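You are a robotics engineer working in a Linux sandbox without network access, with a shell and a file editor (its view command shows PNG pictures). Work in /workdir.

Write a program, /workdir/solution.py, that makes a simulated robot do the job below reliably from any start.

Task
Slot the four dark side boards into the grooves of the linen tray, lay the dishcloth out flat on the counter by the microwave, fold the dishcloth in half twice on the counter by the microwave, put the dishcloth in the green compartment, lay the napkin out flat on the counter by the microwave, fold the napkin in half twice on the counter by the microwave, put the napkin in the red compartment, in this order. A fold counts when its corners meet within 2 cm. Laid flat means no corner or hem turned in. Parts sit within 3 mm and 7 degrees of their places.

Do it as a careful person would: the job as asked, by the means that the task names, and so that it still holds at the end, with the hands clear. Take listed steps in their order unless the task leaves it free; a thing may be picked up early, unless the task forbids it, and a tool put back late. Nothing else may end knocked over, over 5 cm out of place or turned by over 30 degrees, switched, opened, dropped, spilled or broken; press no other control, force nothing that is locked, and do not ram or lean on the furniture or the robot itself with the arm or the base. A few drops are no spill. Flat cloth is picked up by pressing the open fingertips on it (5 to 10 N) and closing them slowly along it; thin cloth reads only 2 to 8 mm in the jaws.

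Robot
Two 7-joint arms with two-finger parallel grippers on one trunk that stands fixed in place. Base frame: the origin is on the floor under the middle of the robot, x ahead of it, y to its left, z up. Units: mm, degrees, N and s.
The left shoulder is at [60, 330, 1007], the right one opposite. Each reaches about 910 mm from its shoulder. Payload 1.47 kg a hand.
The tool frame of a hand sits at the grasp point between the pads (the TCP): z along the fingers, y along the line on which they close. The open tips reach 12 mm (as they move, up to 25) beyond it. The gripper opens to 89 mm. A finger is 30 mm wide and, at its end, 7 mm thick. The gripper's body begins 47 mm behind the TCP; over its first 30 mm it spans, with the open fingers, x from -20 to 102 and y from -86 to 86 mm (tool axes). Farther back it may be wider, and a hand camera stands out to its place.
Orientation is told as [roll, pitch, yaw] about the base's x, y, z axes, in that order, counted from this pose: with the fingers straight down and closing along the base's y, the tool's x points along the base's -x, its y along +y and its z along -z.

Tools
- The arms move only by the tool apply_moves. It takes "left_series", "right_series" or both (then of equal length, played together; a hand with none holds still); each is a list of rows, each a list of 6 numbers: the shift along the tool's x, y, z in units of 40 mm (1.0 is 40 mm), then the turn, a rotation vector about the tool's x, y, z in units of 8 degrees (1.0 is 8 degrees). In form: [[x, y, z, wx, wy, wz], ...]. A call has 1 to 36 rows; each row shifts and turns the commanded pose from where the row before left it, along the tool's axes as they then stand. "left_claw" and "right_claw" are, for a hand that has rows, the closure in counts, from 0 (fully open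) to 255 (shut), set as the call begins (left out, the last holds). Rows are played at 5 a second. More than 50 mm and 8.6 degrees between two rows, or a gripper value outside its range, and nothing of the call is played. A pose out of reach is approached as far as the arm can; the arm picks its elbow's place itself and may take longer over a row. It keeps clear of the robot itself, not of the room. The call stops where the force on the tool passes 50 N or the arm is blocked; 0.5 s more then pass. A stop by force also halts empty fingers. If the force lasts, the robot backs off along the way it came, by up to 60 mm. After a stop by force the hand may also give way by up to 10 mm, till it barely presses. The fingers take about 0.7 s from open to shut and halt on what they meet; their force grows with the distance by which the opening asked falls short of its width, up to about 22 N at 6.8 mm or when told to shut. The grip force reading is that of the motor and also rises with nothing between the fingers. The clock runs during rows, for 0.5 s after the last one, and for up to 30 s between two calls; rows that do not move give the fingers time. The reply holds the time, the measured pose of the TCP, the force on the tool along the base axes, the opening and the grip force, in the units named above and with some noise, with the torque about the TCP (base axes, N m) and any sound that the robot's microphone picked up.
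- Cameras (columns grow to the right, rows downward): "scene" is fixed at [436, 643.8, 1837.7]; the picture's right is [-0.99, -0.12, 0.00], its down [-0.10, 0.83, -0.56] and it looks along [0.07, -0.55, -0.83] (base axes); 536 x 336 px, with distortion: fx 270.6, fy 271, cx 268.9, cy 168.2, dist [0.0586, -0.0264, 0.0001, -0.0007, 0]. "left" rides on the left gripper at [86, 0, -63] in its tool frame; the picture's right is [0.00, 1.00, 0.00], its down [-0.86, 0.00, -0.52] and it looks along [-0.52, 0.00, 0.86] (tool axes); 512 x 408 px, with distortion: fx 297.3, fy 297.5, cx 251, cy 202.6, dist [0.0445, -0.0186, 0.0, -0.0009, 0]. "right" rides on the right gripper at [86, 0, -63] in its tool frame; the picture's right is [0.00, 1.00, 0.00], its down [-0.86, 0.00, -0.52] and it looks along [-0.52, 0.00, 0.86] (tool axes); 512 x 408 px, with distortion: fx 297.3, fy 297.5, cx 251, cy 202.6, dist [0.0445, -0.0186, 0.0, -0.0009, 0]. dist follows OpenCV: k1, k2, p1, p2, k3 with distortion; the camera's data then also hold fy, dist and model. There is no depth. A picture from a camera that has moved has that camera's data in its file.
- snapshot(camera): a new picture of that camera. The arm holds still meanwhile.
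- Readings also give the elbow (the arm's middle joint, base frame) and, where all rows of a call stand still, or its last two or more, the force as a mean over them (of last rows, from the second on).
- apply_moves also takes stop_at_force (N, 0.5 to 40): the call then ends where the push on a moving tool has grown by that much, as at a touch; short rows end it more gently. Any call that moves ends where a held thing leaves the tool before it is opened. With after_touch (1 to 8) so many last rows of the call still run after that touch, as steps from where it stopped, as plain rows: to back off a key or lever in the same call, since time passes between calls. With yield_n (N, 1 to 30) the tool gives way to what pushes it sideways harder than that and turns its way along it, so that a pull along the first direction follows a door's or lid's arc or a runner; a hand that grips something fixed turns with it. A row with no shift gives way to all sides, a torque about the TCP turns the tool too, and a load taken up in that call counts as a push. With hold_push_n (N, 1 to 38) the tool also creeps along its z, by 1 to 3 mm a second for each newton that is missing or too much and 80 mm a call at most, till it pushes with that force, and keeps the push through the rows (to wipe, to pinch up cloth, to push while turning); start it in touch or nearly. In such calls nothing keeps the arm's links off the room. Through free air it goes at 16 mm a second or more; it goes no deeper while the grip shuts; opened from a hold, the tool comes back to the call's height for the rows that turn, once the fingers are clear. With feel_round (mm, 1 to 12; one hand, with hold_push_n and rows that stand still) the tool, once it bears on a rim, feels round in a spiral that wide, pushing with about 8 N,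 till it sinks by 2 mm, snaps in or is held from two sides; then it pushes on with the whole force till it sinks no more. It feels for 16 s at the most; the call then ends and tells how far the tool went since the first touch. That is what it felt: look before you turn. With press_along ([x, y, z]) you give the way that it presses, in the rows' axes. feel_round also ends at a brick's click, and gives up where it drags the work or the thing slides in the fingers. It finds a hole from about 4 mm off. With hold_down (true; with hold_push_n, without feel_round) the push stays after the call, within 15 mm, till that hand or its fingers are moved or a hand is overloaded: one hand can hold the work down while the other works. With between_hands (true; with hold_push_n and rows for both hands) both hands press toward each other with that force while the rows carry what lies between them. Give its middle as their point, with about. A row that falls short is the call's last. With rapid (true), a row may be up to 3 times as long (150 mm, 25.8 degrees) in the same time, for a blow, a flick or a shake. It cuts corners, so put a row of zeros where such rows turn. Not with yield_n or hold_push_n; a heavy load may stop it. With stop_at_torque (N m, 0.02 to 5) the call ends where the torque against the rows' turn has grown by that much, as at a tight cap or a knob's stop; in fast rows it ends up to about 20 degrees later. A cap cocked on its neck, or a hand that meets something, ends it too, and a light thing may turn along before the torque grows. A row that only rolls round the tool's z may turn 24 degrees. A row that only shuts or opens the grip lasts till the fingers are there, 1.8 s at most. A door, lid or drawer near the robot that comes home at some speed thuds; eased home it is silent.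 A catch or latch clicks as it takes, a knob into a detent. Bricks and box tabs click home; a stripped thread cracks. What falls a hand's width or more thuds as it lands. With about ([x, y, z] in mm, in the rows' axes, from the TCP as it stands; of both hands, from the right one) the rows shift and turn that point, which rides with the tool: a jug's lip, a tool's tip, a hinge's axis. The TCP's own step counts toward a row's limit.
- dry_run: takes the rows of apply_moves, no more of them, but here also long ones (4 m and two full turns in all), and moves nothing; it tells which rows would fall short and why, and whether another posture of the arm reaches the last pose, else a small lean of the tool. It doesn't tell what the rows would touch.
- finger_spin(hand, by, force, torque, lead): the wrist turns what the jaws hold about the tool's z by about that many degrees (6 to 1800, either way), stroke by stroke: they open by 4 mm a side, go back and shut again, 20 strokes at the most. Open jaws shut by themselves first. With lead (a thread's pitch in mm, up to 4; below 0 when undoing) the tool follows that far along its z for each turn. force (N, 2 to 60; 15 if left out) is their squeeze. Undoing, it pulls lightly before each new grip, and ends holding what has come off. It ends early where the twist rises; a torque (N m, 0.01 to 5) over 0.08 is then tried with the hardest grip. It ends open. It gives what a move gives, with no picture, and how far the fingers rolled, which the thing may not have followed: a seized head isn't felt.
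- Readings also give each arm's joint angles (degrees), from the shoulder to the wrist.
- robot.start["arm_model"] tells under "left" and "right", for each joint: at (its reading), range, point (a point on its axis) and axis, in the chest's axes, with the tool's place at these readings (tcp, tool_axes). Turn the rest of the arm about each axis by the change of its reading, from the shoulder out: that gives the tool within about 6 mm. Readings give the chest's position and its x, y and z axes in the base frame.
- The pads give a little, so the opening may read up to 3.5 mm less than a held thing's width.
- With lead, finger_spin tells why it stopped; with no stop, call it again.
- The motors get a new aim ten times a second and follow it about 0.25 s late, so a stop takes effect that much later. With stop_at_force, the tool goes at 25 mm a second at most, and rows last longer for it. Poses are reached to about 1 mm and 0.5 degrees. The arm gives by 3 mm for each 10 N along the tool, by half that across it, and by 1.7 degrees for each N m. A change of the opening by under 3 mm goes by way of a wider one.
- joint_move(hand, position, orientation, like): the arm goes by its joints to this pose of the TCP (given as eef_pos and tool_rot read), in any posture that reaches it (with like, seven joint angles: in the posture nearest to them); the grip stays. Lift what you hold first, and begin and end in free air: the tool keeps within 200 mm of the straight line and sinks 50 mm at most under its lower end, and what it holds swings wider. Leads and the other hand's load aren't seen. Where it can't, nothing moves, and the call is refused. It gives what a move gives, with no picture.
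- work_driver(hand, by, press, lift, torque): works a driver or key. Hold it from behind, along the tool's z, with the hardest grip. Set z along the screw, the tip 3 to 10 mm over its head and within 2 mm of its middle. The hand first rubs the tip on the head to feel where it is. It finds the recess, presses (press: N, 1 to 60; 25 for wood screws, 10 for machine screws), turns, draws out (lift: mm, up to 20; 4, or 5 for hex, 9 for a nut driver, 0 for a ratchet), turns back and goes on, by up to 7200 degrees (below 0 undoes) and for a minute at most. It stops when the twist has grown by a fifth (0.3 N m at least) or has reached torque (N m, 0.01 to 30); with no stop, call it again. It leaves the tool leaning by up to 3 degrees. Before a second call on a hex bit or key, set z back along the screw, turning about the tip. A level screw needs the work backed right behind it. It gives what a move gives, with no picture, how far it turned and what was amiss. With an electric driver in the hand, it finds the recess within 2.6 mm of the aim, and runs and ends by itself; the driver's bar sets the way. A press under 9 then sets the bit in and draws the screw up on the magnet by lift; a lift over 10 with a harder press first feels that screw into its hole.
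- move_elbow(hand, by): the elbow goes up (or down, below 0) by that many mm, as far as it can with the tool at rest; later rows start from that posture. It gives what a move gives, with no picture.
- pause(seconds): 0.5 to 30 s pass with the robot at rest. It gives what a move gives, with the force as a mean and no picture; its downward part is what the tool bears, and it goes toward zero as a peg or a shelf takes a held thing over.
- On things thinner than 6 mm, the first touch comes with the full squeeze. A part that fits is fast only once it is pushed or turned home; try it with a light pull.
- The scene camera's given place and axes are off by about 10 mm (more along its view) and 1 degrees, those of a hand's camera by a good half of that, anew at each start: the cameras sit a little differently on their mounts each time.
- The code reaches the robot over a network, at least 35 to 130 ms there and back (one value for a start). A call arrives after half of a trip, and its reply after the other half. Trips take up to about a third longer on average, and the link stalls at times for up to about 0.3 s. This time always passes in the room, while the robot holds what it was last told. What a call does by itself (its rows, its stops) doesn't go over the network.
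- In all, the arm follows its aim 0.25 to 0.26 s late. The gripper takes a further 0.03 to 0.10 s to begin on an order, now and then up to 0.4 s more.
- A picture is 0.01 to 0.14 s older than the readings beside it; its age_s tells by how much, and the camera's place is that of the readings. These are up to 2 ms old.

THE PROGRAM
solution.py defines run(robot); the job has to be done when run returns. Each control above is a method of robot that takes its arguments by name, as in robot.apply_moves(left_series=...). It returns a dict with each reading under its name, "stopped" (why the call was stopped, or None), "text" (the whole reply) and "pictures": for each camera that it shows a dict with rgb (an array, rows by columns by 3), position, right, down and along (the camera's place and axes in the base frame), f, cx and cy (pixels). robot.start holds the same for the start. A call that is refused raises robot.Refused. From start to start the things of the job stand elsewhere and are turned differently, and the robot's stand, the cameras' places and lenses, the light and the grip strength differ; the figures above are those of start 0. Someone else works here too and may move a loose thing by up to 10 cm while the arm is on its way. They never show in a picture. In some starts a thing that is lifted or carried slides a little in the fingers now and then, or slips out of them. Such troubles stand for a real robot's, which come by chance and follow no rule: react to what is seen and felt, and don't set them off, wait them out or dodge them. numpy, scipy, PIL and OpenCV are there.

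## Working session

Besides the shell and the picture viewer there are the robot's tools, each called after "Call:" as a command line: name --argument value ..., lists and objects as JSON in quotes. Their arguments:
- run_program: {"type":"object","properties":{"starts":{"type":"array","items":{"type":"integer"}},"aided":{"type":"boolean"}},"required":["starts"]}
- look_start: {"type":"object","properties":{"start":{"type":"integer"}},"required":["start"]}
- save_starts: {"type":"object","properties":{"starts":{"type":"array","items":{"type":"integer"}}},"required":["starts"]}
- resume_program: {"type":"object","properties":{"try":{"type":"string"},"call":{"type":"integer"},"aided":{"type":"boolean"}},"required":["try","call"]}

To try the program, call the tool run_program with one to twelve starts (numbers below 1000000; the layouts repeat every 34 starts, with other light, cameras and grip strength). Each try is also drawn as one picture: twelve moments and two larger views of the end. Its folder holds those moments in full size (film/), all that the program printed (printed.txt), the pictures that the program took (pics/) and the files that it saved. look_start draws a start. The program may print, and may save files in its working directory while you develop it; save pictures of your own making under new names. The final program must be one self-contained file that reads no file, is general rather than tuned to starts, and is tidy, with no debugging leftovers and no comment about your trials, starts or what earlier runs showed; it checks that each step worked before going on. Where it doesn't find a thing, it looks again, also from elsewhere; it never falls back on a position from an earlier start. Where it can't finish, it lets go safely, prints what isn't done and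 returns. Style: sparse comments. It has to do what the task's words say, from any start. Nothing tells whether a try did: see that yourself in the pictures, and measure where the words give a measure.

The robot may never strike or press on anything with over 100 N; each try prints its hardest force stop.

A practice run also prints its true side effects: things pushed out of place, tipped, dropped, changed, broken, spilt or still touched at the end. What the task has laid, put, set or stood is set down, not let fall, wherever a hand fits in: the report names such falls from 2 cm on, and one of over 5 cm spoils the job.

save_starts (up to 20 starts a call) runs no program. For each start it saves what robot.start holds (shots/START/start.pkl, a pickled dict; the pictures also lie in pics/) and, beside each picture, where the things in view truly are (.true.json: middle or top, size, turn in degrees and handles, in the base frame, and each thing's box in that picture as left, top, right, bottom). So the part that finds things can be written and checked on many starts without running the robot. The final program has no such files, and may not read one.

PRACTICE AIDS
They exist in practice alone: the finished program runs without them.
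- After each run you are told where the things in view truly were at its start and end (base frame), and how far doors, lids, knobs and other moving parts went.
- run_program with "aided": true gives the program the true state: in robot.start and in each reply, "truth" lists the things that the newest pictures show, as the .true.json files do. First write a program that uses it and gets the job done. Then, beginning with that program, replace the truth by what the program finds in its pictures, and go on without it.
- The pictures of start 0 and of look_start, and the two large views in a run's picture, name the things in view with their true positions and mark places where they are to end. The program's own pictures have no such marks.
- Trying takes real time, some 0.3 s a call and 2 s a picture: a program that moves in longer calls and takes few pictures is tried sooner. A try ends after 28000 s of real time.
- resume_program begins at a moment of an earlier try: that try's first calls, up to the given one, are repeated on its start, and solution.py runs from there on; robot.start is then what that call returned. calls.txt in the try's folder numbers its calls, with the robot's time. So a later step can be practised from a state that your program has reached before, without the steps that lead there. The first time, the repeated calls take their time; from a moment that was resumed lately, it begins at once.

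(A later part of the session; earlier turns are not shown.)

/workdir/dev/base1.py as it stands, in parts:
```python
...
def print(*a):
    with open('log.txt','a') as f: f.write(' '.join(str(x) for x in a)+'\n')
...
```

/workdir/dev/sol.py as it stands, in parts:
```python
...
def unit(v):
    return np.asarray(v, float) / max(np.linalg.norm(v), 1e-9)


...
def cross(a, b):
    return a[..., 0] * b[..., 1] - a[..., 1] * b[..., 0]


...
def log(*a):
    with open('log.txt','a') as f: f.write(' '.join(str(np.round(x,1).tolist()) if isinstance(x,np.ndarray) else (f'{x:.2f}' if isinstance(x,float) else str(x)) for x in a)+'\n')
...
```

```bash
cd /workdir && cat parts/g_boards.py parts/f_survey.py; cat dev/dbg.py; cat dev/story.py
```

```text
class Joiner:
    """Moves the side boards from the rack into the tray's grooves with the right hand."""

    HAND = "right"
    LEAN, DIP, CARRY, GAPE, TOUCH = 20.0, 2.5, 72.0, 26.0, 27.7
    GRASP = np.array([6.0, 4.0])

    def __init__(self, place):
        self.place, self.arms = place, place.arms
        self.top = place.counter + BOARD_TOP
        self.depth = TRAY_FLOOR + BOARD_HEIGHT - BOARD_TOP
        self.grasp = self.GRASP.copy()
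        self.waiting, self.disturbed, self.source = [], False, None

    def holding(self, middle, yaw, rise=0.0, dip=0.0):
        """The hand's pose with the held board's top edge at middle, raised, and dipped at its near end."""
        ahead = self.grasp[0] - np.radians(dip) * (BOARD_HEIGHT + self.grasp[1])
        return pose(middle + ahead * heading(yaw), self.top + self.grasp[1] + rise, yaw - 180,
                    (self.LEAN + dip) * heading(yaw))

    def has_board(self):
        return 2 < self.arms.width(self.HAND) < 8

    def find_boards(self):
        arms, tray = self.arms, self.place.tray
        for spot in ((0, -290), (90, -330), (0, -420), (140, -150)):
            centre, views = tray.place(*spot), []
            for lean in (-10, 10):
                above = arms.viewpoint(self.HAND, np.r_[centre, self.top], 310, -180, (25, lean))
                arms.move({self.HAND: above}, grip=OPEN, rest=1)
                views.append(arms.look(self.HAND))
            boards = [(middle, yaw) for middle, yaw in standing_boards(views, centre, self.top)
                      if (np.abs(tray.local(middle)) > TRAY_HALF + 20).any()]
            if boards:
                return sorted(boards, key=lambda board: np.linalg.norm(board[0] - tray.xy))
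        raise Failure("no standing side board was found")

    def fetch(self):
        arms, hand = self.arms, self.HAND
        for attempt in range(8):
            self.grasp = self.GRASP.copy()
            self.waiting = self.waiting or self.find_boards()
            middle, yaw = self.waiting.pop(attempt // 2 % len(self.waiting))
            ahead = middle + 15 * heading(yaw)
            arms.move({hand: [self.holding(ahead, yaw, self.CARRY), self.holding(ahead, yaw, 36)]},
                      step=[80, 30], grip=self.GAPE, rest=1)
            rough = middle  #D
            middle = board_close_up(arms.look(hand), middle, yaw, self.top)
            log("closeup", None if middle is None else middle - rough)  #D
            if middle is not None and self.pick(middle, yaw):
                self.source = middle, yaw
                return
            arms.move({hand: shifted(arms.aim[hand], z=60)}, step=30, grip=self.GAPE)
            self.waiting = []
        raise Failure("a side board could not be picked up")

    def pick(self, middle, yaw, rise=0.0):
        arms, hand = self.arms, self.HAND
        self.grasp = self.GRASP.copy()
        arms.move({hand: [self.holding(middle, yaw, rise + 29), self.holding(middle, yaw, rise)]}, step=5, stop_at_force=5)
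        if arms.measured(hand)[2] < self.top + rise + 14:
            arms.grip([hand], 0)
            now = arms.measured(hand)
            self.grasp = np.array([(now[:2] - middle) @ heading(yaw), now[2] - self.top - rise])
            arms.move({hand: [shifted(arms.aim[hand], z=z) for z in (16, self.CARRY)]}, step=[6, 30])
        self.disturbed |= not self.has_board()
        return self.has_board()

    def line_up(self, groove):
        """Measure the groove and the held board in one picture, with the board's end clear of the tray."""
        arms, hand = self.arms, self.HAND
        for attempt in range(4):
            tray = self.place.tray
            middle, yaw = tray.place(*groove[:2]), tray.yaw + groove[2]
            beyond = tray.place(groove[0] + 30, groove[1])
            arms.move({hand: self.holding(beyond, yaw, self.CARRY)}, step=45, turn=14, rest=1)
            if not self.has_board():
                raise Mishap("the board slipped out")
            view = arms.look(hand)
            offset = self.place.tray_offset(view)
            if attempt > 1 and (offset is None or np.linalg.norm(offset) < 6):
                offset = np.zeros(2) if offset is None else np.clip(offset, -1.4, 1.4)
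            if offset is not None and np.linalg.norm(offset) < 2:
                now = arms.measured(hand)
                held = board_close_up(view, now[:2] - self.grasp[0] * heading(yaw), yaw, now[2] - self.grasp[1])
                log("offset", offset, "grasp", self.grasp, "inhand", None if held is None else np.array([heading(yaw), heading(yaw + 90)]) @ (now[:2] - held))  #D
                if held is not None:
                    self.grasp[0] = (now[:2] - held) @ heading(yaw)
                    offset += np.clip((now[:2] - held) @ heading(yaw + 90), -1, 1) * heading(yaw + 90)
                return middle + offset, yaw
            log("NOTE offset", offset)  #D
            self.place.relocate_tray(hand)
        raise Failure("the linen tray keeps moving")

    def regrip(self, groove):
        """Stand the board on the tray's floor, aslant over its groove, and take a fresh hold of it."""
        arms, hand = self.arms, self.HAND
        middle, yaw = self.line_up(groove)
        yaw += 2.5 * np.sign(groove[1])
        self.grasp[1] = self.GRASP[1]
        standing = self.holding(middle, yaw, self.depth)
        arms.move({hand: shifted(standing, z=55)})
        arms.move({hand: standing}, step=5, stop_at_force=3)
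        arms.grip([hand], 10)
        arms.move({hand: standing}, step=3, stop_at_force=8)
        arms.grip([hand], 0)
        self.grasp[1] += arms.measured(hand)[2] - standing[2]
        say(arms, hand, "regripped")  #D
        arms.move({hand: shifted(standing, z=self.CARRY - self.depth)}, step=20)

    def slot(self, middle, yaw):
        """Dip the near corner into the groove, slide it to the groove's end, and lower the rest."""
        arms, hand = self.arms, self.HAND
        drop = np.radians(self.DIP) * (BOARD_LENGTH / 2 + self.grasp[0])

        def dipped(along, aside, corner_height):
            return self.holding(middle + along * heading(yaw) + aside * heading(yaw + 90), yaw,
                                self.depth + drop + corner_height, self.DIP)

        arms.move({hand: dipped(3, 0, 22)}, step=25)
        for aside in (0, 0.8, -0.8, 1.6, -1.6):
            corner = middle + (3 - BOARD_LENGTH / 2) * heading(yaw) + aside * heading(yaw + 90)
            arms.sync([hand])
            if arms.move({hand: [dipped(3, aside, 6), dipped(3, aside, 2)]}, step=[5, 4], stop_at_force=3):
                raise Mishap("the board has slid in the fingers")
            arms.settle(hand, dipped(3, aside, 2), np.r_[corner, self.place.tray.z + 2], 0.45)
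            arms.aim[hand] = dipped(3, aside, 2 + arms.measured(hand)[2] - dipped(3, aside, 2)[2])
            arms.move({hand: dipped(3, aside, -4.5)}, step=2, stop_at_force=2.5)
            say(arms, hand, "corner %s" % (arms.measured(hand) - dipped(3, 0, 0)).round(1))  #D
            if arms.measured(hand)[2] < dipped(3, aside, -1.4)[2]:
                break
        else:
            raise Mishap("the groove was not felt")
        for along in (-1.5, -3):
            arms.move({hand: dipped(along, aside, -4.5)}, step=2)
            say(arms, hand, "slid %s" % (arms.measured(hand) - dipped(0, 0, 0)).round(1))  #D
            level = self.holding(middle + (along + 1) * heading(yaw) + aside * heading(yaw + 90), yaw)
            arms.move({hand: [dipped(along, aside, -9.3), shifted(level, z=1.5), shifted(level, z=-3)]},
                      step=2, turn=1, stop_at_force=6)
            say(arms, hand, "down %s" % (arms.measured(hand) - level).round(1))  #D
            if arms.measured(hand)[2] < level[2] + 4:
                break
        if not self.has_board():
            raise Mishap("the board slipped out")

    def press_home(self, middle, yaw):
        """Let go, and press on the top edge to feel that the board is home; else pick it up again."""
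        arms, hand = self.arms, self.HAND
        arms.grip([hand], 18)
        home = pose(middle, self.top + self.TOUCH, yaw - 180, self.LEAN * heading(yaw))
        over = shifted(home, z=14)
        arms.move({hand: [shifted(arms.aim[hand], z=34), over]}, step=20)
        arms.move({hand: [over, over, shifted(home, z=-8)]}, step=3, grip=0, stop_at_force=4)
        proud = arms.measured(hand)[2] - home[2]
        say(arms, hand, "pressed %.1f" % proud)  #D
        arms.move({hand: shifted(over, z=14)})
        if proud > 2.2:
            arms.grip([hand], self.GAPE)
            self.pick(middle, yaw, proud)
        if not -3 < proud <= 2.2:
            raise Mishap("the board is not home")

    def fit(self, groove):
        for attempt in range(6):
            try:
                if not self.has_board():
                    self.fetch()
                if attempt or self.disturbed:
                    self.regrip(groove)
                middle, yaw = self.line_up(groove)
                self.slot(middle, yaw)
                return self.press_home(middle, yaw)
            except Mishap as mishap:
                log("MISHAP", mishap)  #D
                self.disturbed |= not self.has_board()
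                clear = self.arms.measured(self.HAND)
                clear[2] = self.top + self.CARRY + 10
                self.arms.move({self.HAND: clear}, step=20)
        raise Failure("a side board would not go into its groove")

    def recover(self):
        """Put a board that is still held back where it stood."""
        arms, hand = self.arms, self.HAND
        if self.source and self.has_board():
            arms.move({hand: self.holding(*self.source, self.CARRY)}, step=45, turn=14)
            arms.move({hand: self.holding(*self.source)}, step=5, stop_at_force=4)
        arms.grip([hand], self.GAPE)
        arms.move({hand: shifted(arms.aim[hand], z=80)}, step=30)

    def work(self):
        for groove in GROOVES:
            self.fit(groove)
            self.place.relocate_tray(self.HAND)


class Workplace:
    """The arms, and what has been measured of the tray and the counter."""

    def __init__(self, robot):
        self.arms = Arms(robot)
        self.tray = None
        self.counter = None
        self.table = None
        self.left_edge = None

    def rest_pose(self, hand):
        shoulder = self.arms.shoulder[hand]
        return pose(shoulder[:2] + [400, 60 * SIDE[hand]], shoulder[2] + 170, 180 * SIDE[hand])

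    def survey(self):
        """Find the tray, and calibrate each hand's camera on its marks."""
        arms = self.arms
        for camera in ("scene", "left", "right"):
            marks = locate_marks(View(arms.robot.start["pictures"][camera]))
            if marks is not None:
                self.tray = Tray.from_marks(marks)
        arms.move({hand: self.rest_pose(hand) for hand in HANDS})
        if self.tray is None:
            self.tray = Tray.from_marks(self.search_tray("right"))
        self.calibrate("left")
        floor = self.tray.z
        arms.move({"left": self.rest_pose("left")})
        self.calibrate("right")
        self.counter = (floor + self.tray.z) / 2 - TRAY_FLOOR

    def search_tray(self, hand):
        arms = self.arms
        for x, y in itertools.product((450, 520), (180, 300, 60)):
            place = arms.shoulder[hand] + [x, -y * SIDE[hand], 260]
            arms.move({hand: arms.reaching(hand, pose(place, place[2], 180 * SIDE[hand], (20, 0)))})
            marks = locate_marks(arms.look(hand))
            if marks is not None:
                return marks
        raise Failure("the linen tray was not found")

    def calibrate(self, hand):
        arms = self.arms
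        stations = [(400, 180, 30, 0.0, -0.2), (330, 100, 15, 0.0, 0.05), (330, 150, 10, 0.3, -0.2),
                    (200, 180, 25, 0.0, -0.05), (320, 200, 0, -0.3, -0.25), (330, 255, 15, 0.0, 0.05)]
        for _ in range(3):
            sightings = []
            for distance, yaw, lean, right, down in stations:
                middle = np.r_[self.tray.xy, self.tray.z]
                lean = lean * arms.outward(hand, middle)
                arms.move({hand: arms.viewpoint(hand, middle, distance, yaw * SIDE[hand], lean, right, down)}, rest=1)
                sightings += self.tray.sightings(arms.look(hand))
            if len(sightings) >= 8:
                tray, mount, misfit = fit_tray(sightings, self.tray, np.zeros(6), True)
                log("calib", hand, len(sightings), tray.xy, tray.z, tray.yaw, mount, misfit)  #D
                if misfit < 0.5:
                    self.tray, arms.mount[hand] = tray, mount
                    return
            self.tray = Tray.from_marks(self.search_tray(hand))
        raise Failure("the %s camera could not be calibrated" % hand)

    def relocate_tray(self, hand, bare_marks=2):
        arms, tray = self.arms, self.tray
        for shift in (0, 0, 40, -40):
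            target = np.r_[tray.place(0, shift), tray.z]
            above = arms.viewpoint(hand, target, 260, 180 * SIDE[hand] + tray.yaw, 20 * heading(tray.yaw))
            arms.move({hand: above}, step=45, turn=14, rest=1)
            sightings = tray.sightings(arms.look(hand))
            if len(sightings) >= bare_marks:
                self.tray = fit_tray(sightings, tray, arms.mount[hand], False)[0]
                log("tray", self.tray.xy, self.tray.yaw)  #D
                return
            tray = Tray.from_marks(self.search_tray(hand))
            tray.z = self.tray.z
        raise Failure("the linen tray was lost")

    def overlook(self, xy):
        """A picture of the counter around xy, with the right hand out of the way."""
        above = self.arms.viewpoint("left", np.r_[xy, self.counter], 470, 180, (22, 0))
        self.arms.move({"left": above, "right": self.rest_pose("right")}, grip=OPEN, rest=1)
        for hand in HANDS:
            self.arms.untwist(hand)
        return self.arms.look("left")

    def find_table(self):
        """The frame of the free counter: on its front edge, midway between the tray and its left edge."""
        tray = self.tray
        for x, y in ((80, 420), (0, 500), (-40, 350)):
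            view = self.overlook(tray.place(x, y))
            front = counter_edge(view, self.counter, tray.place(0, y), tray.yaw,
                                 np.arange(-300.0, -20), np.arange(-150.0, 150, 2))
            side = front and counter_edge(view, self.counter, front[0], front[1] - 90,
                                          np.arange(y - 800.0, y - 500), np.arange(60.0, 260, 2))
            if side:
                left = heading(front[1] + 90)
                self.left_edge = ((side[0] - tray.xy) @ left - TRAY_HALF[1]) / 2 + 9
                self.table = Frame(*(side[0] - self.left_edge * left), self.counter, front[1])
                return self.table
        raise Failure("the counter's edges were not found")

    def inland(self, xy):
        """How far a place is from the counter's nearest edge."""
        x, y = self.table.local(xy)
        return min(x, self.left_edge - y)

    def tray_offset(self, view):
        """How far the marks in this picture lie from where they are expected; None if unseen."""
        gaps = []
        for _, colour, outline in self.tray.sightings(view):
            rim = view.on_level(outline, self.tray.z) - self.tray.mark(colour)
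            gaps.append(np.linalg.lstsq(np.c_[2 * rim, np.ones(len(rim))], (rim ** 2).sum(1), rcond=None)[0][:2])
        return np.mean(gaps, axis=0) if gaps else None


import time as _time, pickle as _pickle
_T0=_time.time(); _S={'tiles':[],'calls':0}
def log(*a):
    with open('log.txt','a') as f: f.write(' '.join(str(np.round(x,1).tolist()) if isinstance(x,np.ndarray) else (f'{x:.2f}' if isinstance(x,float) else str(x)) for x in a)+'\n')
def say(a,h,tag=''):
    l=a.reading
    log(tag,h[0],'t',l['clock'],'rt',round(_time.time()-_T0),a.measured(h),'F',l[h+'_force'],'w',l[h+'_grip_width'],l[h+'_gripper_force'],'q',[round(x) for x in l[h+'_joint angles']])
def which(robot):
    p=robot.start['pictures']['scene']['position'][0]
    T={0:436,1:427.6,2:1085.6,4:776.3,6:1123.1,9:685.9,16:1131.3,21:944.0,24:1114.7,26:1128.9,27:476.8,31:317.7}
    return min(T,key=lambda k:abs(T[k]-p))
def run(robot):
    import traceback
    try: trial(robot)
    except Exception: log(traceback.format_exc()[-600:])
def dbg_look(a,cam):
    r=a.robot.snapshot(camera=cam); v=View(r['pictures'][cam],a.mount[cam]); _S['view']=v; _S['truth']=r.get('truth',[]); _S['t']=r.get('clock',a.reading['clock'])
    return v
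def true_cloth(colour):
    for t in _S['truth']:
        if t['name']==('dishcloth' if colour=='green' else 'napkin'): return t
def gaps(t):
    c=np.array(t['own_corners']); d=np.linalg.norm(c[:,None]-c,axis=2)
    if d.max()<90: return 'GAP4 %d'%d.max()
    s=np.sort(d[np.triu_indices(4,1)])
    return 'GAP2 %d %d'%(s[0],s[1]) if s[1]<70 and s[2]>200 else ''
def tile(c,outs,marks=(),grid=None,z=2):
    g=(c.grid if grid is None else grid)[::-1,::-1]; v=_S['view']; im=v.sample(v.rgb,g,c.place.counter+z).copy()
    e0=g[1,0]-g[0,0]; e1=g[0,1]-g[0,0]
    px=lambda p:(int(round((p[:2]-g[0,0])@e1/(e1@e1))),int(round((p[:2]-g[0,0])@e0/(e0@e0))))
    for q in outs:
        for k in q.corners[:5]:
            if k.score>0.03: cv2.line(im,px(k.xy),px(k.xy+20*k.inward),(0,255,255),2); cv2.putText(im,'%d'%(100*k.score),px(k.xy-14*k.inward),0,0.6,(0,0,255),2)
    t=true_cloth(c.colour)
    for k in (t['own_corners'] if t else []): cv2.circle(im,px(np.array(k)),4,(255,255,0),-1)
    for m in marks: cv2.drawMarker(im,px(np.array(m)),(255,0,255),0,14,2)
    _S['tiles'].append(im); _S['px']=px; flush()
def flush(): cv2.imwrite('tile%02d.jpg'%len(_S['tiles']),_S['tiles'][-1][...,::-1])
def note(c,o):
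    _S['colour']=c.colour; _S['c']=c
    t=true_cloth(c.colour); tile(c,[o]); keep(c,'see',o.points)
    log('see#%d'%len(_S['tiles']),'t',_S['t'],round(o.area),*((np.array(t['own_corners']).astype(int).tolist(),t['lies_open'],int(t['top_z']),gaps(t)) if t else ()))
def did(name,worth,details):
    log('  do',name,float(worth),[getattr(d,'xy',np.array(d)).round().tolist() for d in details])
    im=_S['tiles'][-1]
    cv2.putText(im,name+' '+' '.join(str(int(d)) for d in details if np.isscalar(d)),(5,25),0,0.9,(255,0,255),2)
    for d in details:
        if hasattr(d,'xy'): cv2.circle(im,_S['px'](d.xy),14,(255,0,255),2)
    flush()
def mid(c,h,p,gap):
    t=true_cloth(c.colour)
    log('  mid',h[0],p.round(),np.round(gap),[[int(x) for x in k] for k in t['own_corners'] if np.linalg.norm(k[:2]-p)<60] if t else '')
def final(c):
    w=c.place; a=w.arms; T=w.tray
    tile(c,[],grid=level_grid(T.mark(c.colour),T.yaw,np.arange(-150,150,.5),np.arange(-125,125,.5)),z=20); t=true_cloth(c.colour); keep(c,'final')
    if t: log('final#%d'%len(_S['tiles']),'t',_S['t'],(np.array(t['centre'][:2])-T.mark(c.colour)).round(),np.array(t['own_corners']).astype(int).tolist(),t['lies_open'],int(t['top_z']),gaps(t))
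def peek(c,tag):
    if not _S.get('peek'): return
    c.arms.look('left'); t=true_cloth(c.colour); log(' ',tag,t and np.array(t['own_corners']).astype(int).tolist(),[(c.arms.width(h),c.arms.force(h).round().tolist()) for h in HANDS])
def keep(c,kind,extra=None):
    v=_S['view']; _S['kept']=_S.get('kept',0)+1
    _pickle.dump(dict(kind=kind,tile=len(_S['tiles']),colour=c.colour,folds=c.folds,picture=v.picture,mount=c.arms.mount['left'],tray=vars(c.table),truth=true_cloth(c.colour),extra=extra,aim=c.arms.aim),open('k%03d.pkl'%_S['kept'],'wb'))
def judge(c,o):
    t=true_cloth(c.colour); k=np.array(t['own_corners']); d=np.linalg.norm(k[:,None]-k,axis=2); s=np.sort(d[np.triu_indices(4,1)])
    if c.folds or len(c.areas)>=_S.get('most',8): return True
    return t['lies_open']>=0.95 and s[0]>268 and max(o.depth(p) for p in k)<5 and k[:,2].max()<925
def lifted(c,behind):
    t=true_cloth(c.colour); keep(c,'lift',behind); log('  lifted',behind,t and np.array(t['own_corners']).astype(int).tolist(),[c.arms.width(h) for h in HANDS])
def watch(f,tag):
    a=f.arms
    if tag not in('shut','laid','lifted','slid') and not _S.get('watch'): return
    v=a.look('left'); _S['w']=_S.get('w',0)+1; im=v.rgb[...,::-1].copy(); cv2.putText(im,tag,(5,45),0,0.8,(255,0,255),2); cv2.imwrite('w%02d.jpg'%_S['w'],im)
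    t=true_cloth(_S['colour']); log('  w',tag,t and np.array(t['own_corners']).astype(int).tolist(),[a.width(h) for h in HANDS],[a.force(h).round().astype(int).tolist() for h in HANDS],[round(float(np.linalg.norm(a.measured(h)-a.aim[h]))) for h in HANDS]); keep(_S['c'],tag)
import sys,glob,re
# story.py run [starts]
for d in sorted(glob.glob(f'/workdir/runs/{sys.argv[1]}_start*'),key=lambda d:int(d.split('start')[-1])):
    s=d.split('start')[-1]
    if len(sys.argv)>2 and s not in sys.argv[2].split(','): continue
    o=[]
    for l in open(d+'/log.txt'):
        w=l.split()
        if not w: continue
        if l.startswith(('see#','final#')):
            m=re.search(r'\]\] ([0-9.]+) \d+ ?(GAP.*)?',l); o.append(('#' if l[0]=='s' else 'FINAL#')+w[0].split('#')[1]+':'+((m.group(2) or m.group(1)[2:]).replace('GAP','G').replace(' ','/') if m else ''))
        elif w[0]=='do': o.append(w[1][0].upper()+('h' if w[1]=='shake_out' else ''))
        elif w[0] in('MISHAP','FAIL','NOTE'): o.append('['+l.strip()[len(w[0])+1:][:46]+']')
        elif w[0]=='STOP': o.append('[STOP]')
        elif w[0]=='SHORT': o.append('[short '+l.split('] ')[1][0]+']')
        elif w[0]=='taut': o[-1]+=w[1][:3]
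        elif w[0]=='close': o.append('c'+w[1])
        elif 'Failure:' in l or 'Error' in l or 'Refused' in l: o.append('['+l.strip().split('Failure: ')[-1][:70]+']')
    print(s+':',' '.join(o))
```

```bash
cd /workdir && cat > /tmp/h2.py <<'E'
import sys,glob,re,ast,pickle,numpy as np
sys.path.insert(0,'/workdir'); import solution as S
out=[]
for d in sorted(glob.glob('/workdir/runs/0[456][0-9]_start*')):
    try: L=open(d+'/log.txt').read().split('\n')
    except: continue
    for i,(a,b) in enumerate(zip(L,L[1:])):
        if a.startswith('shut l') and b.startswith('shut r'):
            p,q=[np.array(ast.literal_eval(re.search(r'\[.*?\]',x).group())[:2]) for x in(a,b)]
            for s,p_,q_ in((1,p,q),(-1,q,p)):
                arm=S.unit(p_-[60,330*s]); g=q_-p_
                if g@arm<0 and s*S.cross(g,arm)<90: out.append((round(s*S.cross(g,arm)),round(np.linalg.norm(g)),s,d[14:],any('SHORT' in x or 'STOP' in x for x in L[max(i-4,0):i+4])))
for o in sorted(out): print(o)
E
python3 /tmp/h2.py; python3 /tmp/h.py | tail -n +2
```

```text
(-58, 240, 1, '056_start98', False)
(-51, 211, 1, '042_start0', False)
(-42, 226, 1, '045_start22', False)
(-38, 262, 1, '042_start0', True)
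(-31, 208, 1, '045_start48', False)
(-28, 198, 1, '045_start2', True)
(-23, 178, 1, '043_start34', True)
(-17, 257, 1, '052_start67', False)
(-16, 230, 1, '043_start39', False)
(-12, 206, 1, '056_start98', False)
(-12, 206, 1, '056_start98', False)
(-12, 226, 1, '042_start22', False)
(-11, 223, 1, '056_start73', False)
(-8, 191, 1, '051_start67', False)
(-4, 202, 1, '063_start7', False)
(-4, 229, 1, '045_start39', False)
(-4, 229, 1, '052_start7', False)
(-4, 229, 1, '056_start98', False)
(-2, 210, 1, '043_start39', False)
(5, 210, 1, '054_start22', False)
(5, 228, 1, '052_start34', False)
(7, 225, 1, '063_start26', False)
(8, 228, 1, '052_start22', False)
(8, 232, 1, '056_start84', False)
(10, 220, 1, '045_start2', False)
(10, 251, 1, '052_start15', False)
(11, 228, 1, '052_start67', False)
(14, 225, 1, '054_start67', False)
(19, 193, 1, '045_start37', False)
(22, 199, 1, '042_start33', False)
(22, 222, 1, '051_start39', False)
(23, 158, 1, '056_start77', False)
(23, 188, 1, '042_start33', False)
(24, 229, 1, '052_start67', False)
(25, 227, 1, '052_start2', False)
(27, 213, 1, '045_start67', False)
(28, 228, 1, '054_start39', False)
(29, 163, 1, '063_start56', False)
(29, 229, 1, '056_start71', False)
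(30, 219, 1, '056_start71', False)
(32, 234, 1, '049_start34', False)
(34, 148, 1, '056_start82', False)
(34, 207, 1, '042_start33', False)
(34, 219, 1, '063_start15', False)
(36, 201, 1, '052_start37', False)
(36, 206, 1, '051_start37', False)
(36, 228, 1, '052_start2', False)
(37, 233, 1, '051_start7', False)
(38, 203, 1, '045_start39', False)
(38, 216, 1, '043_start67', False)
(40, 197, 1, '042_start3', False)
(41, 219, 1, '052_start15', False)
(41, 225, 1, '054_start7', False)
(42, 130, 1, '054_start26', False)
(42, 170, 1, '054_start67', False)
(42, 176, 1, '053_start67', False)
(42, 228, 1, '054_start2', False)
(43, 185, 1, '043_start34', False)
(43, 244, 1, '052_start56', False)
(44, 236, 1, '051_start34', False)
(44, 248, 1, '052_start35', False)
(45, 218, 1, '045_start39', False)
(45, 222, 1, '043_start37', False)
(46, 129, 1, '054_start67', False)
(46, 208, 1, '042_start3', False)
(47, 174, 1, '056_start101', False)
(48, 173, 1, '049_start34', False)
(48, 207, 1, '045_start15', False)
(48, 213, 1, '053_start37', False)
(48, 223, 1, '045_start39', False)
(48, 228, 1, '052_start34', False)
(50, 163, 1, '056_start74', False)
(50, 219, 1, '056_start89', False)
(52, 185, 1, '053_start15', False)
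(52, 223, 1, '063_start2', False)
(53, 228, 1, '054_start15', False)
(54, 166, 1, '052_start35', False)
(54, 239, 1, '052_start39', False)
(55, 225, 1, '045_start26', False)
(55, 225, 1, '052_start56', False)
(55, 246, 1, '052_start22', False)
(56, 205, 1, '042_start22', False)
(56, 234, 1, '043_start37', False)
(58, 167, 1, '056_start73', False)
(58, 229, 1, '063_start39', False)
(59, 137, 1, '056_start72', False)
(59, 209, 1, '043_start35', False)
(59, 222, 1, '042_start22', False)
(60, 154, 1, '054_start7', False)
(60, 165, 1, '052_start39', False)
(60, 229, 1, '056_start84', False)
(61, 145, 1, '051_start15', False)
(61, 209, 1, '042_start3', False)
(62, 226, 1, '056_start72', False)
(64, 120, 1, '052_start56', False)
(64, 125, 1, '052_start2', False)
(64, 138, 1, '063_start39', True)
(64, 207, 1, '042_start1', False)
(64, 214, 1, '042_start0', False)
(64, 216, 1, '042_start22', False)
(64, 226, 1, '056_start72', False)
(65, 140, 1, '053_start35', True)
(65, 198, 1, '056_start74', False)
(66, 172, 1, '052_start15', False)
(66, 227, 1, '056_start82', True)
(66, 229, 1, '054_start2', False)
(68, 226, 1, '056_start74', False)
(69, 219, 1, '045_start34', False)
(69, 240, 1, '045_start34', False)
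(70, 146, 1, '054_start39', False)
(70, 173, 1, '054_start35', False)
(70, 175, 1, '053_start26', False)
(70, 178, 1, '052_start56', False)
(70, 230, 1, '056_start77', False)
(70, 240, 1, '045_start35', False)
(71, 155, 1, '056_start84', False)
(71, 174, 1, '052_start35', False)
(71, 206, 1, '045_start22', False)
(71, 254, 1, '042_start0', True)
(72, 122, 1, '054_start2', False)
(72, 173, 1, '051_start26', False)
(72, 257, 1, '045_start26', False)
(73, 211, 1, '042_start0', False)
(74, 169, 1, '051_start22', False)
(74, 171, 1, '056_start69', False)
(74, 173, 1, '053_start2', False)
(74, 228, 1, '053_start34', False)
(75, 147, 1, '049_start22', False)
(75, 173, 1, '051_start2', False)
(75, 174, 1, '053_start22', False)
(75, 179, 1, '054_start26', False)
(75, 249, 1, '052_start48', False)
(76, 123, 1, '054_start26', False)
(76, 144, 1, '056_start98', False)
(76, 158, 1, '052_start26', False)
(77, 175, 1, '054_start34', False)
(77, 192, 1, '043_start37', False)
(77, 224, 1, '045_start26', False)
(79, 153, 1, '052_start22', False)
(79, 217, 1, '042_start9', True)
(80, 176, 1, '045_start2', True)
(80, 178, 1, '052_start35', False)
(80, 239, 1, '043_start34', False)
(81, 167, 1, '053_start56', False)
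(81, 168, 1, '056_start84', False)
(81, 215, 1, '053_start26', False)
(83, 155, 1, '052_start22', False)
(84, 163, 1, '054_start7', False)
(85, 229, 1, '042_start22', False)
(86, 214, 1, '042_start14', False)
(87, 172, 1, '049_start48', True)
(87, 208, 1, '056_start76', False)
(88, 166, 1, '053_start48', False)
(88, 184, 1, '042_start14', False)
(89, 145, 1, '049_start67', True)
[([236, -33], 0.48), ([158, -102], 0.56), ([275, -13], 0.53), ([329, -199], 0.43)]
[([235, -33], 0.5), ([157, -101], 0.58), ([274, -13], 0.5), ([328, -199], 0.4)]
[([235, -32], 0.45), ([157, -100], 0.56), ([274, -13], 0.55), ([328, -197], 0.42)]
[([234, -32], 0.48), ([156, -101], 0.57), ([274, -13], 0.54), ([327, -198], 0.37)]
[([157, -101], 0.55), ([235, -33], 0.43), ([274, -13], 0.54), ([328, -198], 0.42)]
[([158, -102], 0.55), ([236, -34], 0.42), ([274, -15], 0.51), ([327, -199], 0.38)]
[([236, -31], 0.46), ([157, -99], 0.53), ([274, -11], 0.48), ([328, -196], 0.38)]
[([391, 22], 0.71), ([442, 218], 0.71), ([408, 215], 0.14), ([444, 69], 0.01)]
[([157, -101], 0.56), ([235, -33], 0.44), ([273, -13], 0.49), ([328, -199], 0.38)]
[([155, -100], 0.61), ([234, -32], 0.47), ([272, -13], 0.54), ([326, -198], 0.41)]
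[([236, -32], 0.46), ([157, -101], 0.51), ([274, -13], 0.51), ([327, -198], 0.4)]
[([158, -101], 0.56), ([236, -33], 0.44), ([327, -199], 0.41), ([274, -13], 0.46)]
[([391, 20], 0.68), ([438, 221], 0.48), ([409, 215], 0.16), ([441, 68], 0.01)]
[([234, -32], 0.47), ([156, -100], 0.58), ([274, -13], 0.59), ([328, -199], 0.39)]
[([391, 20], 0.72), ([443, 218], 0.74), ([408, 214], 0.19), ([443, 66], 0.01)]
```

```bash
cd /workdir && python3 dev/story.py 063; ls runs | sed 's/_start.*//' | uniq -c | tail -20
```

```text
2: #1:26 D #2:31 D #3:36 D #4:62 S310 #5:76 D #6:76 S301 #7:96 I I #8:98 I I #9:99 #10:G2/7/8 #11:G2/3/7 [0] #13:G4/21 [0] [in 0.93 83] FINAL#14:G4/15
7: #1:26 D #2:30 S310 #3:46 S310 #4:43 D #5:48 S285 #6:73 S292 #7:75 S288 #8:95 I I #9:99 I [STOP] I #10:97 #11:G2/22/24 #12:G2/20/25 [untidy 0.92] #13:G2/20/25 [enough]
15: #1:26 D #2:30 D #3:36 D #4:48 D #5:50 S310 #6:78 D #7:79 S304 #8:97 I I #9:99 I [STOP] I #10:99 #11:G2/9/11 #12:G2/5/6 [0] #14:G4/15 [0] [in 0.95 79] FINAL#15:G4/11
22: #1:26 D #2:29 S290 #3:42 D #4:46 D #5:46 S297 #6:76 S288 #7:95 I I [STOP] I #8:97 I I #9:98 #10:G2/6/13 #11:G2/3/9 [0] #13:G4/8 [0] [in 0.93 81] FINAL#14:G4/10
26: #1:26 D #2:30 S271 #3:37 D #4:37 S303 #5:81 S301 #6:96 I I #7:97 I I #8:98 #9:G2/9/10 #10:G2/5/9 [0] #12:G4/15 [0] [in 0.92 80] FINAL#13:G4/11
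34: #1:26 D #2:70 S301 #3:99 I I #4:00 I I #5:00 #6:G2/5/11 #7:G2/4/8 [0] #9:G4/9 [0] [in 0.95 75] FINAL#10:G4/7
35: #1:26 D #2:59 S [flips -1 1]310 #3:99 I I [STOP] #4:00 I I #5:00 #6:G2/8/14 #7:G2/4/6 [0] #9:G4/12 [0] [in 0.94 79] FINAL#10:G4/9
37: #1:26 D #2:30 S310 #3:51 S310 #4:50 S310 #5:49 S310 #6:48 S310 #7:42 Sh #8:30 D #9:31 [enough]
39: #1:26 D #2:59 S [flips -1 1]290 [the cloth slipped out] #3:64 S310 #4:67 D #5:79 S310 #6:78 S [STOP] [short l] [short r] [STOP] [the left hand fell short] [STOP] #7:79 D #8:85 S283 #9:83 [enough]
48: #1:26 D #2:72 S300 #3:98 I I #4:99 I I #5:00 #6:G2/5/9 #7:G2/5/6 [0] #9:G4/10 [0] [in 0.95 81] FINAL#10:G4/10
56: #1:26 D #2:29 S310 #3:35 S310 #4:39 D #5:42 S282 #6:74 D #7:79 S310 #8:94 I I #9:92 I I #10:91 [enough]
67: #1:26 D #2:59 S D #3:64 D #4:78 S S [flips -1 1]275 #5:98 I I [STOP] #6:99 I I #7:00 #8:G2/8/9 #9:G2/2/4 [STOP] [stopped in row 1 (right hand): the held thing ] #10:G2/3/4 #11:G2/3/4 [1033] [a layer was missed] #12:G2/4/17 #13:G2/4/16 [0] #15:G4/10 [0] [in 0.94 82] FINAL#16:G4/13
      1 044
     12 045
      5 046
      3 047
      2 048
     12 049
      5 050
     12 051
     12 052
     12 053
     12 054
      1 055
     12 056
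      1 057
      1 058
      1 059
      1 060
      1 061
      1 062
     12 063
```

```bash
cd /workdir && grep -n -A12 'see#6 ' runs/063_start39/log.txt | cut -c1-330; grep -B3 -A6 -m2 'SHORT\|STOP' runs/056_start82/log.txt | cut -c1-300; grep -h STOP runs/063_start*/log.txt | cut -c1-200; ls runs/063_start39
```

```text
30:see#6 t 148.50 60191 [[563, 231, 911], [463, 157, 911], [372, 397, 911], [619, 466, 911]] 0.78 932 
31-  folded? [269.0, 277.0] 0.81
32-  folded? [269.0, 277.0] 0.81
33-  do spread 0.26 [[633.0, 196.0], [452.0, 154.0]]
34-STOP 160.60 stopped in row 1 (left hand): the arm was blocked (arm near the other arm); the commanded pose is now the measured one
35-shut l t 160.60 rt 546 [610.3, 202.8, 936.7, 91.7, -2.1, -0.1] F [0.0, -0.1, 0.7] w 2.40 8.90 q [45, 26, -40, 94, 18, 69, -87]
36-shut r t 160.60 rt 546 [477.2, 168.1, 936.7, -264.0, 2.7, 0.3] F [-0.1, -1.1, 0.5] w 8.50 27.90 q [24, 44, 44, 70, -32, 76, 150]
37-SHORT [361.0, 376.0, 1225.0, 180.0, 0.0, 0.0] l t 161.40 rt 551 [609.4, 203.3, 944.4, 91.7, -2.0, -0.2] F [-0.5, -0.2, 0.4] w 2.40 9.30 q [47, 26, -42, 93, 19, 70, -88]
38-SHORT [357.0, 255.0, 1225.0, -180.0, 11.0, 22.0] r t 161.40 rt 551 [476.6, 169.0, 937.8, -264.1, 2.7, 0.3] F [-0.6, 1.0, 0.6] w 8.50 28.40 q [24, 44, 44, 70, -32, 76, 150]
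39-STOP 161.40 the left hand fell short
40-MISHAP the left hand fell short
41-STOP 165.30 stopped in row 1 (left hand): the arm was blocked (arm near the other arm); the commanded pose is now the measured one
42-untwisted [53, -22, -34, 87, -19, 90, 15] l t 171.20 rt 565 [485.9, 320.4, 1288.1, 180.2, 22.0, -0.0] F [0.0, -0.2, 0.5] w 88.80 0.00 q [1, -17, 0, 88, 0, 87, 2]
  folded? [222.0, 289.0] 0.83
  folded? [222.0, 289.0] 0.83
  do spread 0.75 [[621.0, 137.0], [341.0, 143.0]]
STOP 727.20 stopped in row 1 (left hand): the held thing left the tool; the commanded pose is now the measured one
shut l t 728.00 rt 2160 [596.8, 147.2, 935.8, 83.5, -2.2, 0.3] F [-1.2, -0.5, 3.0] w 1.70 27.80 q [7, 22, 14, 93, -5, 67, -74]
shut r t 728.00 rt 2160 [369.5, 155.0, 936.0, -268.5, 1.5, 0.2] F [0.9, -1.2, 3.0] w 2.40 14.70 q [21, 28, 46, 94, -22, 66, 161]
  taut 294.00 [1.7, 2.4] [[-1.0, -2.0, -0.0], [-0.0, 2.0, 0.0]]
untwisted [-50, -15, 34, 94, 8, 98, -16] r t 747.70 rt 2239 [451.8, -389.2, 1182.0, -180.1, 0.1, -0.7] F [-0.4, -0.8, 0.0] w 88.80 0.00 q [-9, -12, 1, 94, 0, 98, -8]
see#24 t 747.70 80381 [[331, 69, 911], [620, 80, 922], [629, 347, 911], [343, 350, 916]] 0.97 922 
  flat? 284 [273.0, 280.0] dent 3 [7, 4, 9, 10]
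--
  ends [[495.1, 349.6], [485.1, 65.1]]
shut l t 815.90 rt 2392 [493.7, 331.1, 935.7, 268.4, 0.1, 0.2] F [-1.3, 1.1, 8.9] w 1.90 19.40 q [-9, -5, 8, 128, 1, 57, 88]
shut r t 815.90 rt 2392 [483.6, 85.7, 935.9, -92.0, 0.3, -0.2] F [1.0, -1.0, 6.7] w 2.40 6.10 q [23, 28, 27, 88, -14, 67, -35]
SHORT [562.0, 163.0, 949.0, 179.0, 0.0, 0.0] l t 827.00 rt 2438 [563.8, 297.3, 1056.6, 179.0, -0.0, -0.2] F [0.0, -0.6, -0.4] w 1.90 19.40 q [-59, 12, 70, 96, -11, 80, 11]
SHORT [310.0, 169.0, 949.0, -181.0, 0.0, 0.0] r t 827.00 rt 2438 [309.4, 310.4, 1058.3, -181.1, 3.8, 9.9] F [0.5, 0.2, 0.1] w 2.10 6.40 q [61, 40, 16, 49, -11, 82, 74]
STOP 827.00 the left hand fell short
MISHAP the left hand fell short
untwisted [-48, -24, 44, 85, 18, 90, 0] l t 841.20 rt 2472 [483.2, 219.3, 1286.2, 180.1, 22.0, -0.2] F [-0.1, -0.5, -0.6] w 88.70 0.00 q [6, -14, 9, 85, -3, 88, 15]
untwisted [30, -13, -32, 93, -7, 98, -2] r t 842.70 rt 2474 [457.4, -391.9, 1177.8, -180.1, -0.1, 0.1] F [0.9, -0.5, -0.1] w 88.70 0.10 q [-9, -11, 0, 94, 0, 97, -9]
see#27 t 842.70 17600 [[310, 212, 868], [314, 210, 865], [548, 185, 914], [540, 208, 915]] 0.29 946 GAP2 5 24
STOP 200.00 stopped in row 3 (left hand): the held thing left the tool; the commanded pose is now the measured one
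STOP 186.20 stopped in row 3 (left hand): the held thing left the tool; the commanded pose is now the measured one
STOP 82.10 stopped in row 3 (left hand): the held thing left the tool; the commanded pose is now the measured one
STOP 160.60 stopped in row 1 (left hand): the arm was blocked (arm near the other arm); the commanded pose is now the measured one
STOP 161.40 the left hand fell short
STOP 165.30 stopped in row 1 (left hand): the arm was blocked (arm near the other arm); the commanded pose is now the measured one
STOP 107.50 stopped in row 3 (left hand): the held thing left the tool; the commanded pose is now the measured one
STOP 208.40 stopped in row 1 (right hand): the held thing left the tool; the commanded pose is now the measured one
STOP 247.30 stopped in row 3 (left hand): the held thing left the tool; the commanded pose is now the measured one
cal.pkl
calls.txt
film
film.png
k001.pkl
k002.pkl
k003.pkl
k004.pkl
k005.pkl
k006.pkl
k007.pkl
k008.pkl
k009.pkl
log.txt
pics
printed.txt
solution.py
tile01.jpg
tile02.jpg
tile03.jpg
tile04.jpg
tile05.jpg
tile06.jpg
tile07.jpg
tile08.jpg
tile09.jpg
```

```bash
cd /workdir && python3 dev/story.py 056
```

```text
69: #1:26 D #2:70 S301 #3:99 I I #4:00 I I #5:99 #6:G2/7/11 #7:G2/5/7 [31] #9:G4/8 #10:G4/8 [0] [in 0.95 85] FINAL#11:G4/7 #12:20 D #13:28 S291 #14:93 I I #15:98 I I #16:98 #17:G2/5/10 #18:G2/3/9 [0] #20:G4/9 #21:G4/11 [0] [in 0.95 93] FINAL#22:G4/63
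71: #1:26 D #2:30 D #3:40 D #4:49 S310 #5:73 D #6:73 S300 #7:98 I I #8:98 I I #9:00 #10:G2/8/11 #11:G2/6/7 [34] #13:G4/12 #14:G4/29 [2351] [a layer was missed] #15:G4/24 [a layer was missed] #16:G4/28 [244] [in 0.90 98] FINAL#17:G4/31 #18:20 D [the pinch came up empty] #19:21 D #20:25 S210 #21:76 S294 #22:95 I I I #23:98 I I #24:00 #25:G2/9/11 #26:G2/6/10 [0] #28:G4/12 #29:G4/12 [a layer was missed] #30:G4/10 #31:G4/14 [0] [in 0.95 91] FINAL#32:G4/12
72: #1:26 D #2:59 S308 #3:83 S214 #4:82 S300 #5:98 I I #6:99 I I [STOP] #7:99 #8:G2/5/6 #9:G2/2/3 [0] #11:G4/4 #12:G4/14 [0] [in 0.96 88] FINAL#13:G4/8 #14:20 D #15:28 S206 #16:73 S309 #17:97 I I #18:98 I I I #19:97 #20:G2/9/17 #21:G2/9/17 [0] #23:G4/10 #24:G4/12 [0] [in 0.94 95] FINAL#25:G4/7
73: #1:26 D #2:31 D #3:33 D #4:35 D #5:48 D #6:56 D #7:67 S310 #8:75 S306 #9:96 I I #10:98 I [STOP] I #11:98 #12:G2/8/12 #13:G2/4/6 [0] #15:G4/16 #16:G4/16 [0] [in 0.93 96] FINAL#17:G4/19 #18:20 D #19:28 S291 #20:91 I I #21:97 I I #22:97 #23:G2/11/14 #24:G2/2/11 [0] #26:G4/7 #27:G4/9 [0] [in 0.95 89] FINAL#28:G4/7
74: #1:26 D #2:30 S274 #3:34 S310 #4:39 D #5:37 S289 #6:71 D #7:73 S303 #8:97 I I #9:99 I I #10:98 #11:G2/7/13 #12:G2/6/9 [0] #14:G4/11 #15:G4/16 [0] [in 0.72 94] #16:25 D #17:28 D #18:32 D #19:29 D #20:32 D #21:32 D #22:32 Sh #23:25 D #24:35 D #25:36 D #26:45 S287 #27:76 S266 #28:79 S300 #29:96 I I I #30:98 I [STOP] I [time]
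76: #1:26 D #2:59 S D #3:65 S D #4:78 S310 #5:97 I I #6:99 I I [STOP] #7:99 #8:G2/13/23 #9:G2/7/20 [671] [a layer was missed] #10:G2/6/18 [298] #12:G4/52 [untidy 0.85] #13:G4/52 D [the pinch came up empty] #14:G4/53 D #15:G4/52 D #16:G4/60 D #17:G4/52 Sh #18:31 D #19:37 D #20:36 S299 #21:61 D #22:61 S303 #23:62 D #24:62 S302 #25:63 Sh #26:26 D #27:25 D #28:24 D #29:25 S200 #30:23 Sh #31:34 D #32:36 D #33:39 S275 [time]
77: #1:26 D #2:30 S310 #3:45 S310 #4:41 D #5:42 S310 #6:42 D #7:43 Sh #8:25 D #9:27 D #10:27 D #11:27 D #12:28 D #13:38 D #14:43 S218 #15:71 S301 #16:97 I [STOP] I #17:99 I I #18:98 #19:G2/14/31 #20:G2/10/32 [1607] [a layer was missed] #21:G2/9/24 [1185] [a layer was missed] #22:G2/8/26 [a layer was missed] #23:G2/7/29 [untidy 0.94] #24:G2/7/29 Sh #25:29 D #26:29 D #27:31 D #28:27 D #29:33 D #30:37 D #31:42 D #32:45 D #33:47 D #34:52 D #35:42 S310 [time]
82: [the board has slid in the fingers] [the board has slid in the fingers] #1:26 D #2:30 D #3:34 D #4:58 S310 #5:77 D #6:77 S310 #7:58 D #8:54 S310 #9:69 S300 #10:98 I I #11:99 I I #12:99 #13:G2/7/11 #14:G2/4/7 [0] #16:G4/13 #17:G4/9 [1786] [a layer was missed] #18:G4/14 [1557] [a layer was missed] #19:G4/18 [0] [in 0.95 94] FINAL#20:G4/15 #21:20 D #22:28 S205 #23:65 S [STOP]294 #24:97 I I #25:98 I I #26:98 [short l] [short r] [STOP] [the left hand fell short] #27:G2/5/24 D #28:G2/22/31 S308 #29:47 S [short l] [short r] [STOP] [the left hand fell short] [time]
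84: [boards a side board could not be picked up] #1:26 D #2:30 D #3:33 S310 #4:77 S301 #5:81 S304 #6:97 I [STOP] I #7:99 I I #8:00 #9:G2/8/8 #10:G2/5/8 [0] #12:G4/16 #13:G4/17 [0] [in 0.93 92] FINAL#14:G4/17 #15:20 D #16:28 S276 #17:95 I I #18:97 I I #19:97 #20:G2/7/19 #21:G2/5/13 [0] #23:G4/11 #24:G4/14 [0] [in 0.95 91] FINAL#25:G4/12
89: [boards the linen tray keeps moving] #1:26 D #2:59 S282 #3:76 D #4:79 S310 #5:99 I [STOP] I #6:99 I I [STOP] #7:00 #8:G2/8/11 #9:G2/2/6 [0] #11:G4/7 #12:G4/20 [517] [a layer was missed] #13:G4/16 [1613] [a layer was missed] #14:G4/18 [1020] [a layer was missed] #15:G4/18 [untidy 0.94] #16:G4/18 Sh #17:28 D #18:29 D #19:34 D #20:34 D #21:33 D [the pinch came up empty] #22:34 D [short l] #23:33 Sh #24:28 D #25:27 D #26:27 D #27:27 D #28:28 Sh #29:26 D #30:35 D #31:32 D #32:38 S302 #33:83 D #34:69 S243 #35:89 S299 [time]
98: #1:26 D #2:30 D #3:33 S310 #4:80 S301 #5:98 I [STOP] I #6:99 I I #7:99 [short r] #8:G2/7/11 #9:G2/6/15 [0] #11:G4/22 [untidy 0.91] #12:G4/22 Sh #13:33 D #14:32 D #15:32 D #16:37 D #17:36 D #18:37 S S196 #19:53 S301 #20:56 D #21:58 S246 #22:58 S289 #23:60 D #24:62 S254 #25:54 S310 #26:55 S310 #27:57 Sh [the pinch came up empty] #28:56 Sh #29:23 D #30:G4/86 D #31:27 D #32:34 D [time]
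101: [the board has slid in the fingers] #1:26 D #2:72 S303 #3:95 I I #4:98 I I #5:00 #6:G2/7/7 #7:G2/4/5 [0] #9:G4/9 #10:G4/11 [0] [in 0.94 84] FINAL#11:G4/10 #12:20 D #13:28 S289 #14:92 I I #15:97 I I #16:98 #17:G2/4/8 #18:G2/2/7 [0] #20:G4/5 #21:G4/10 [0] [in 0.95 91] FINAL#22:G4/7
```

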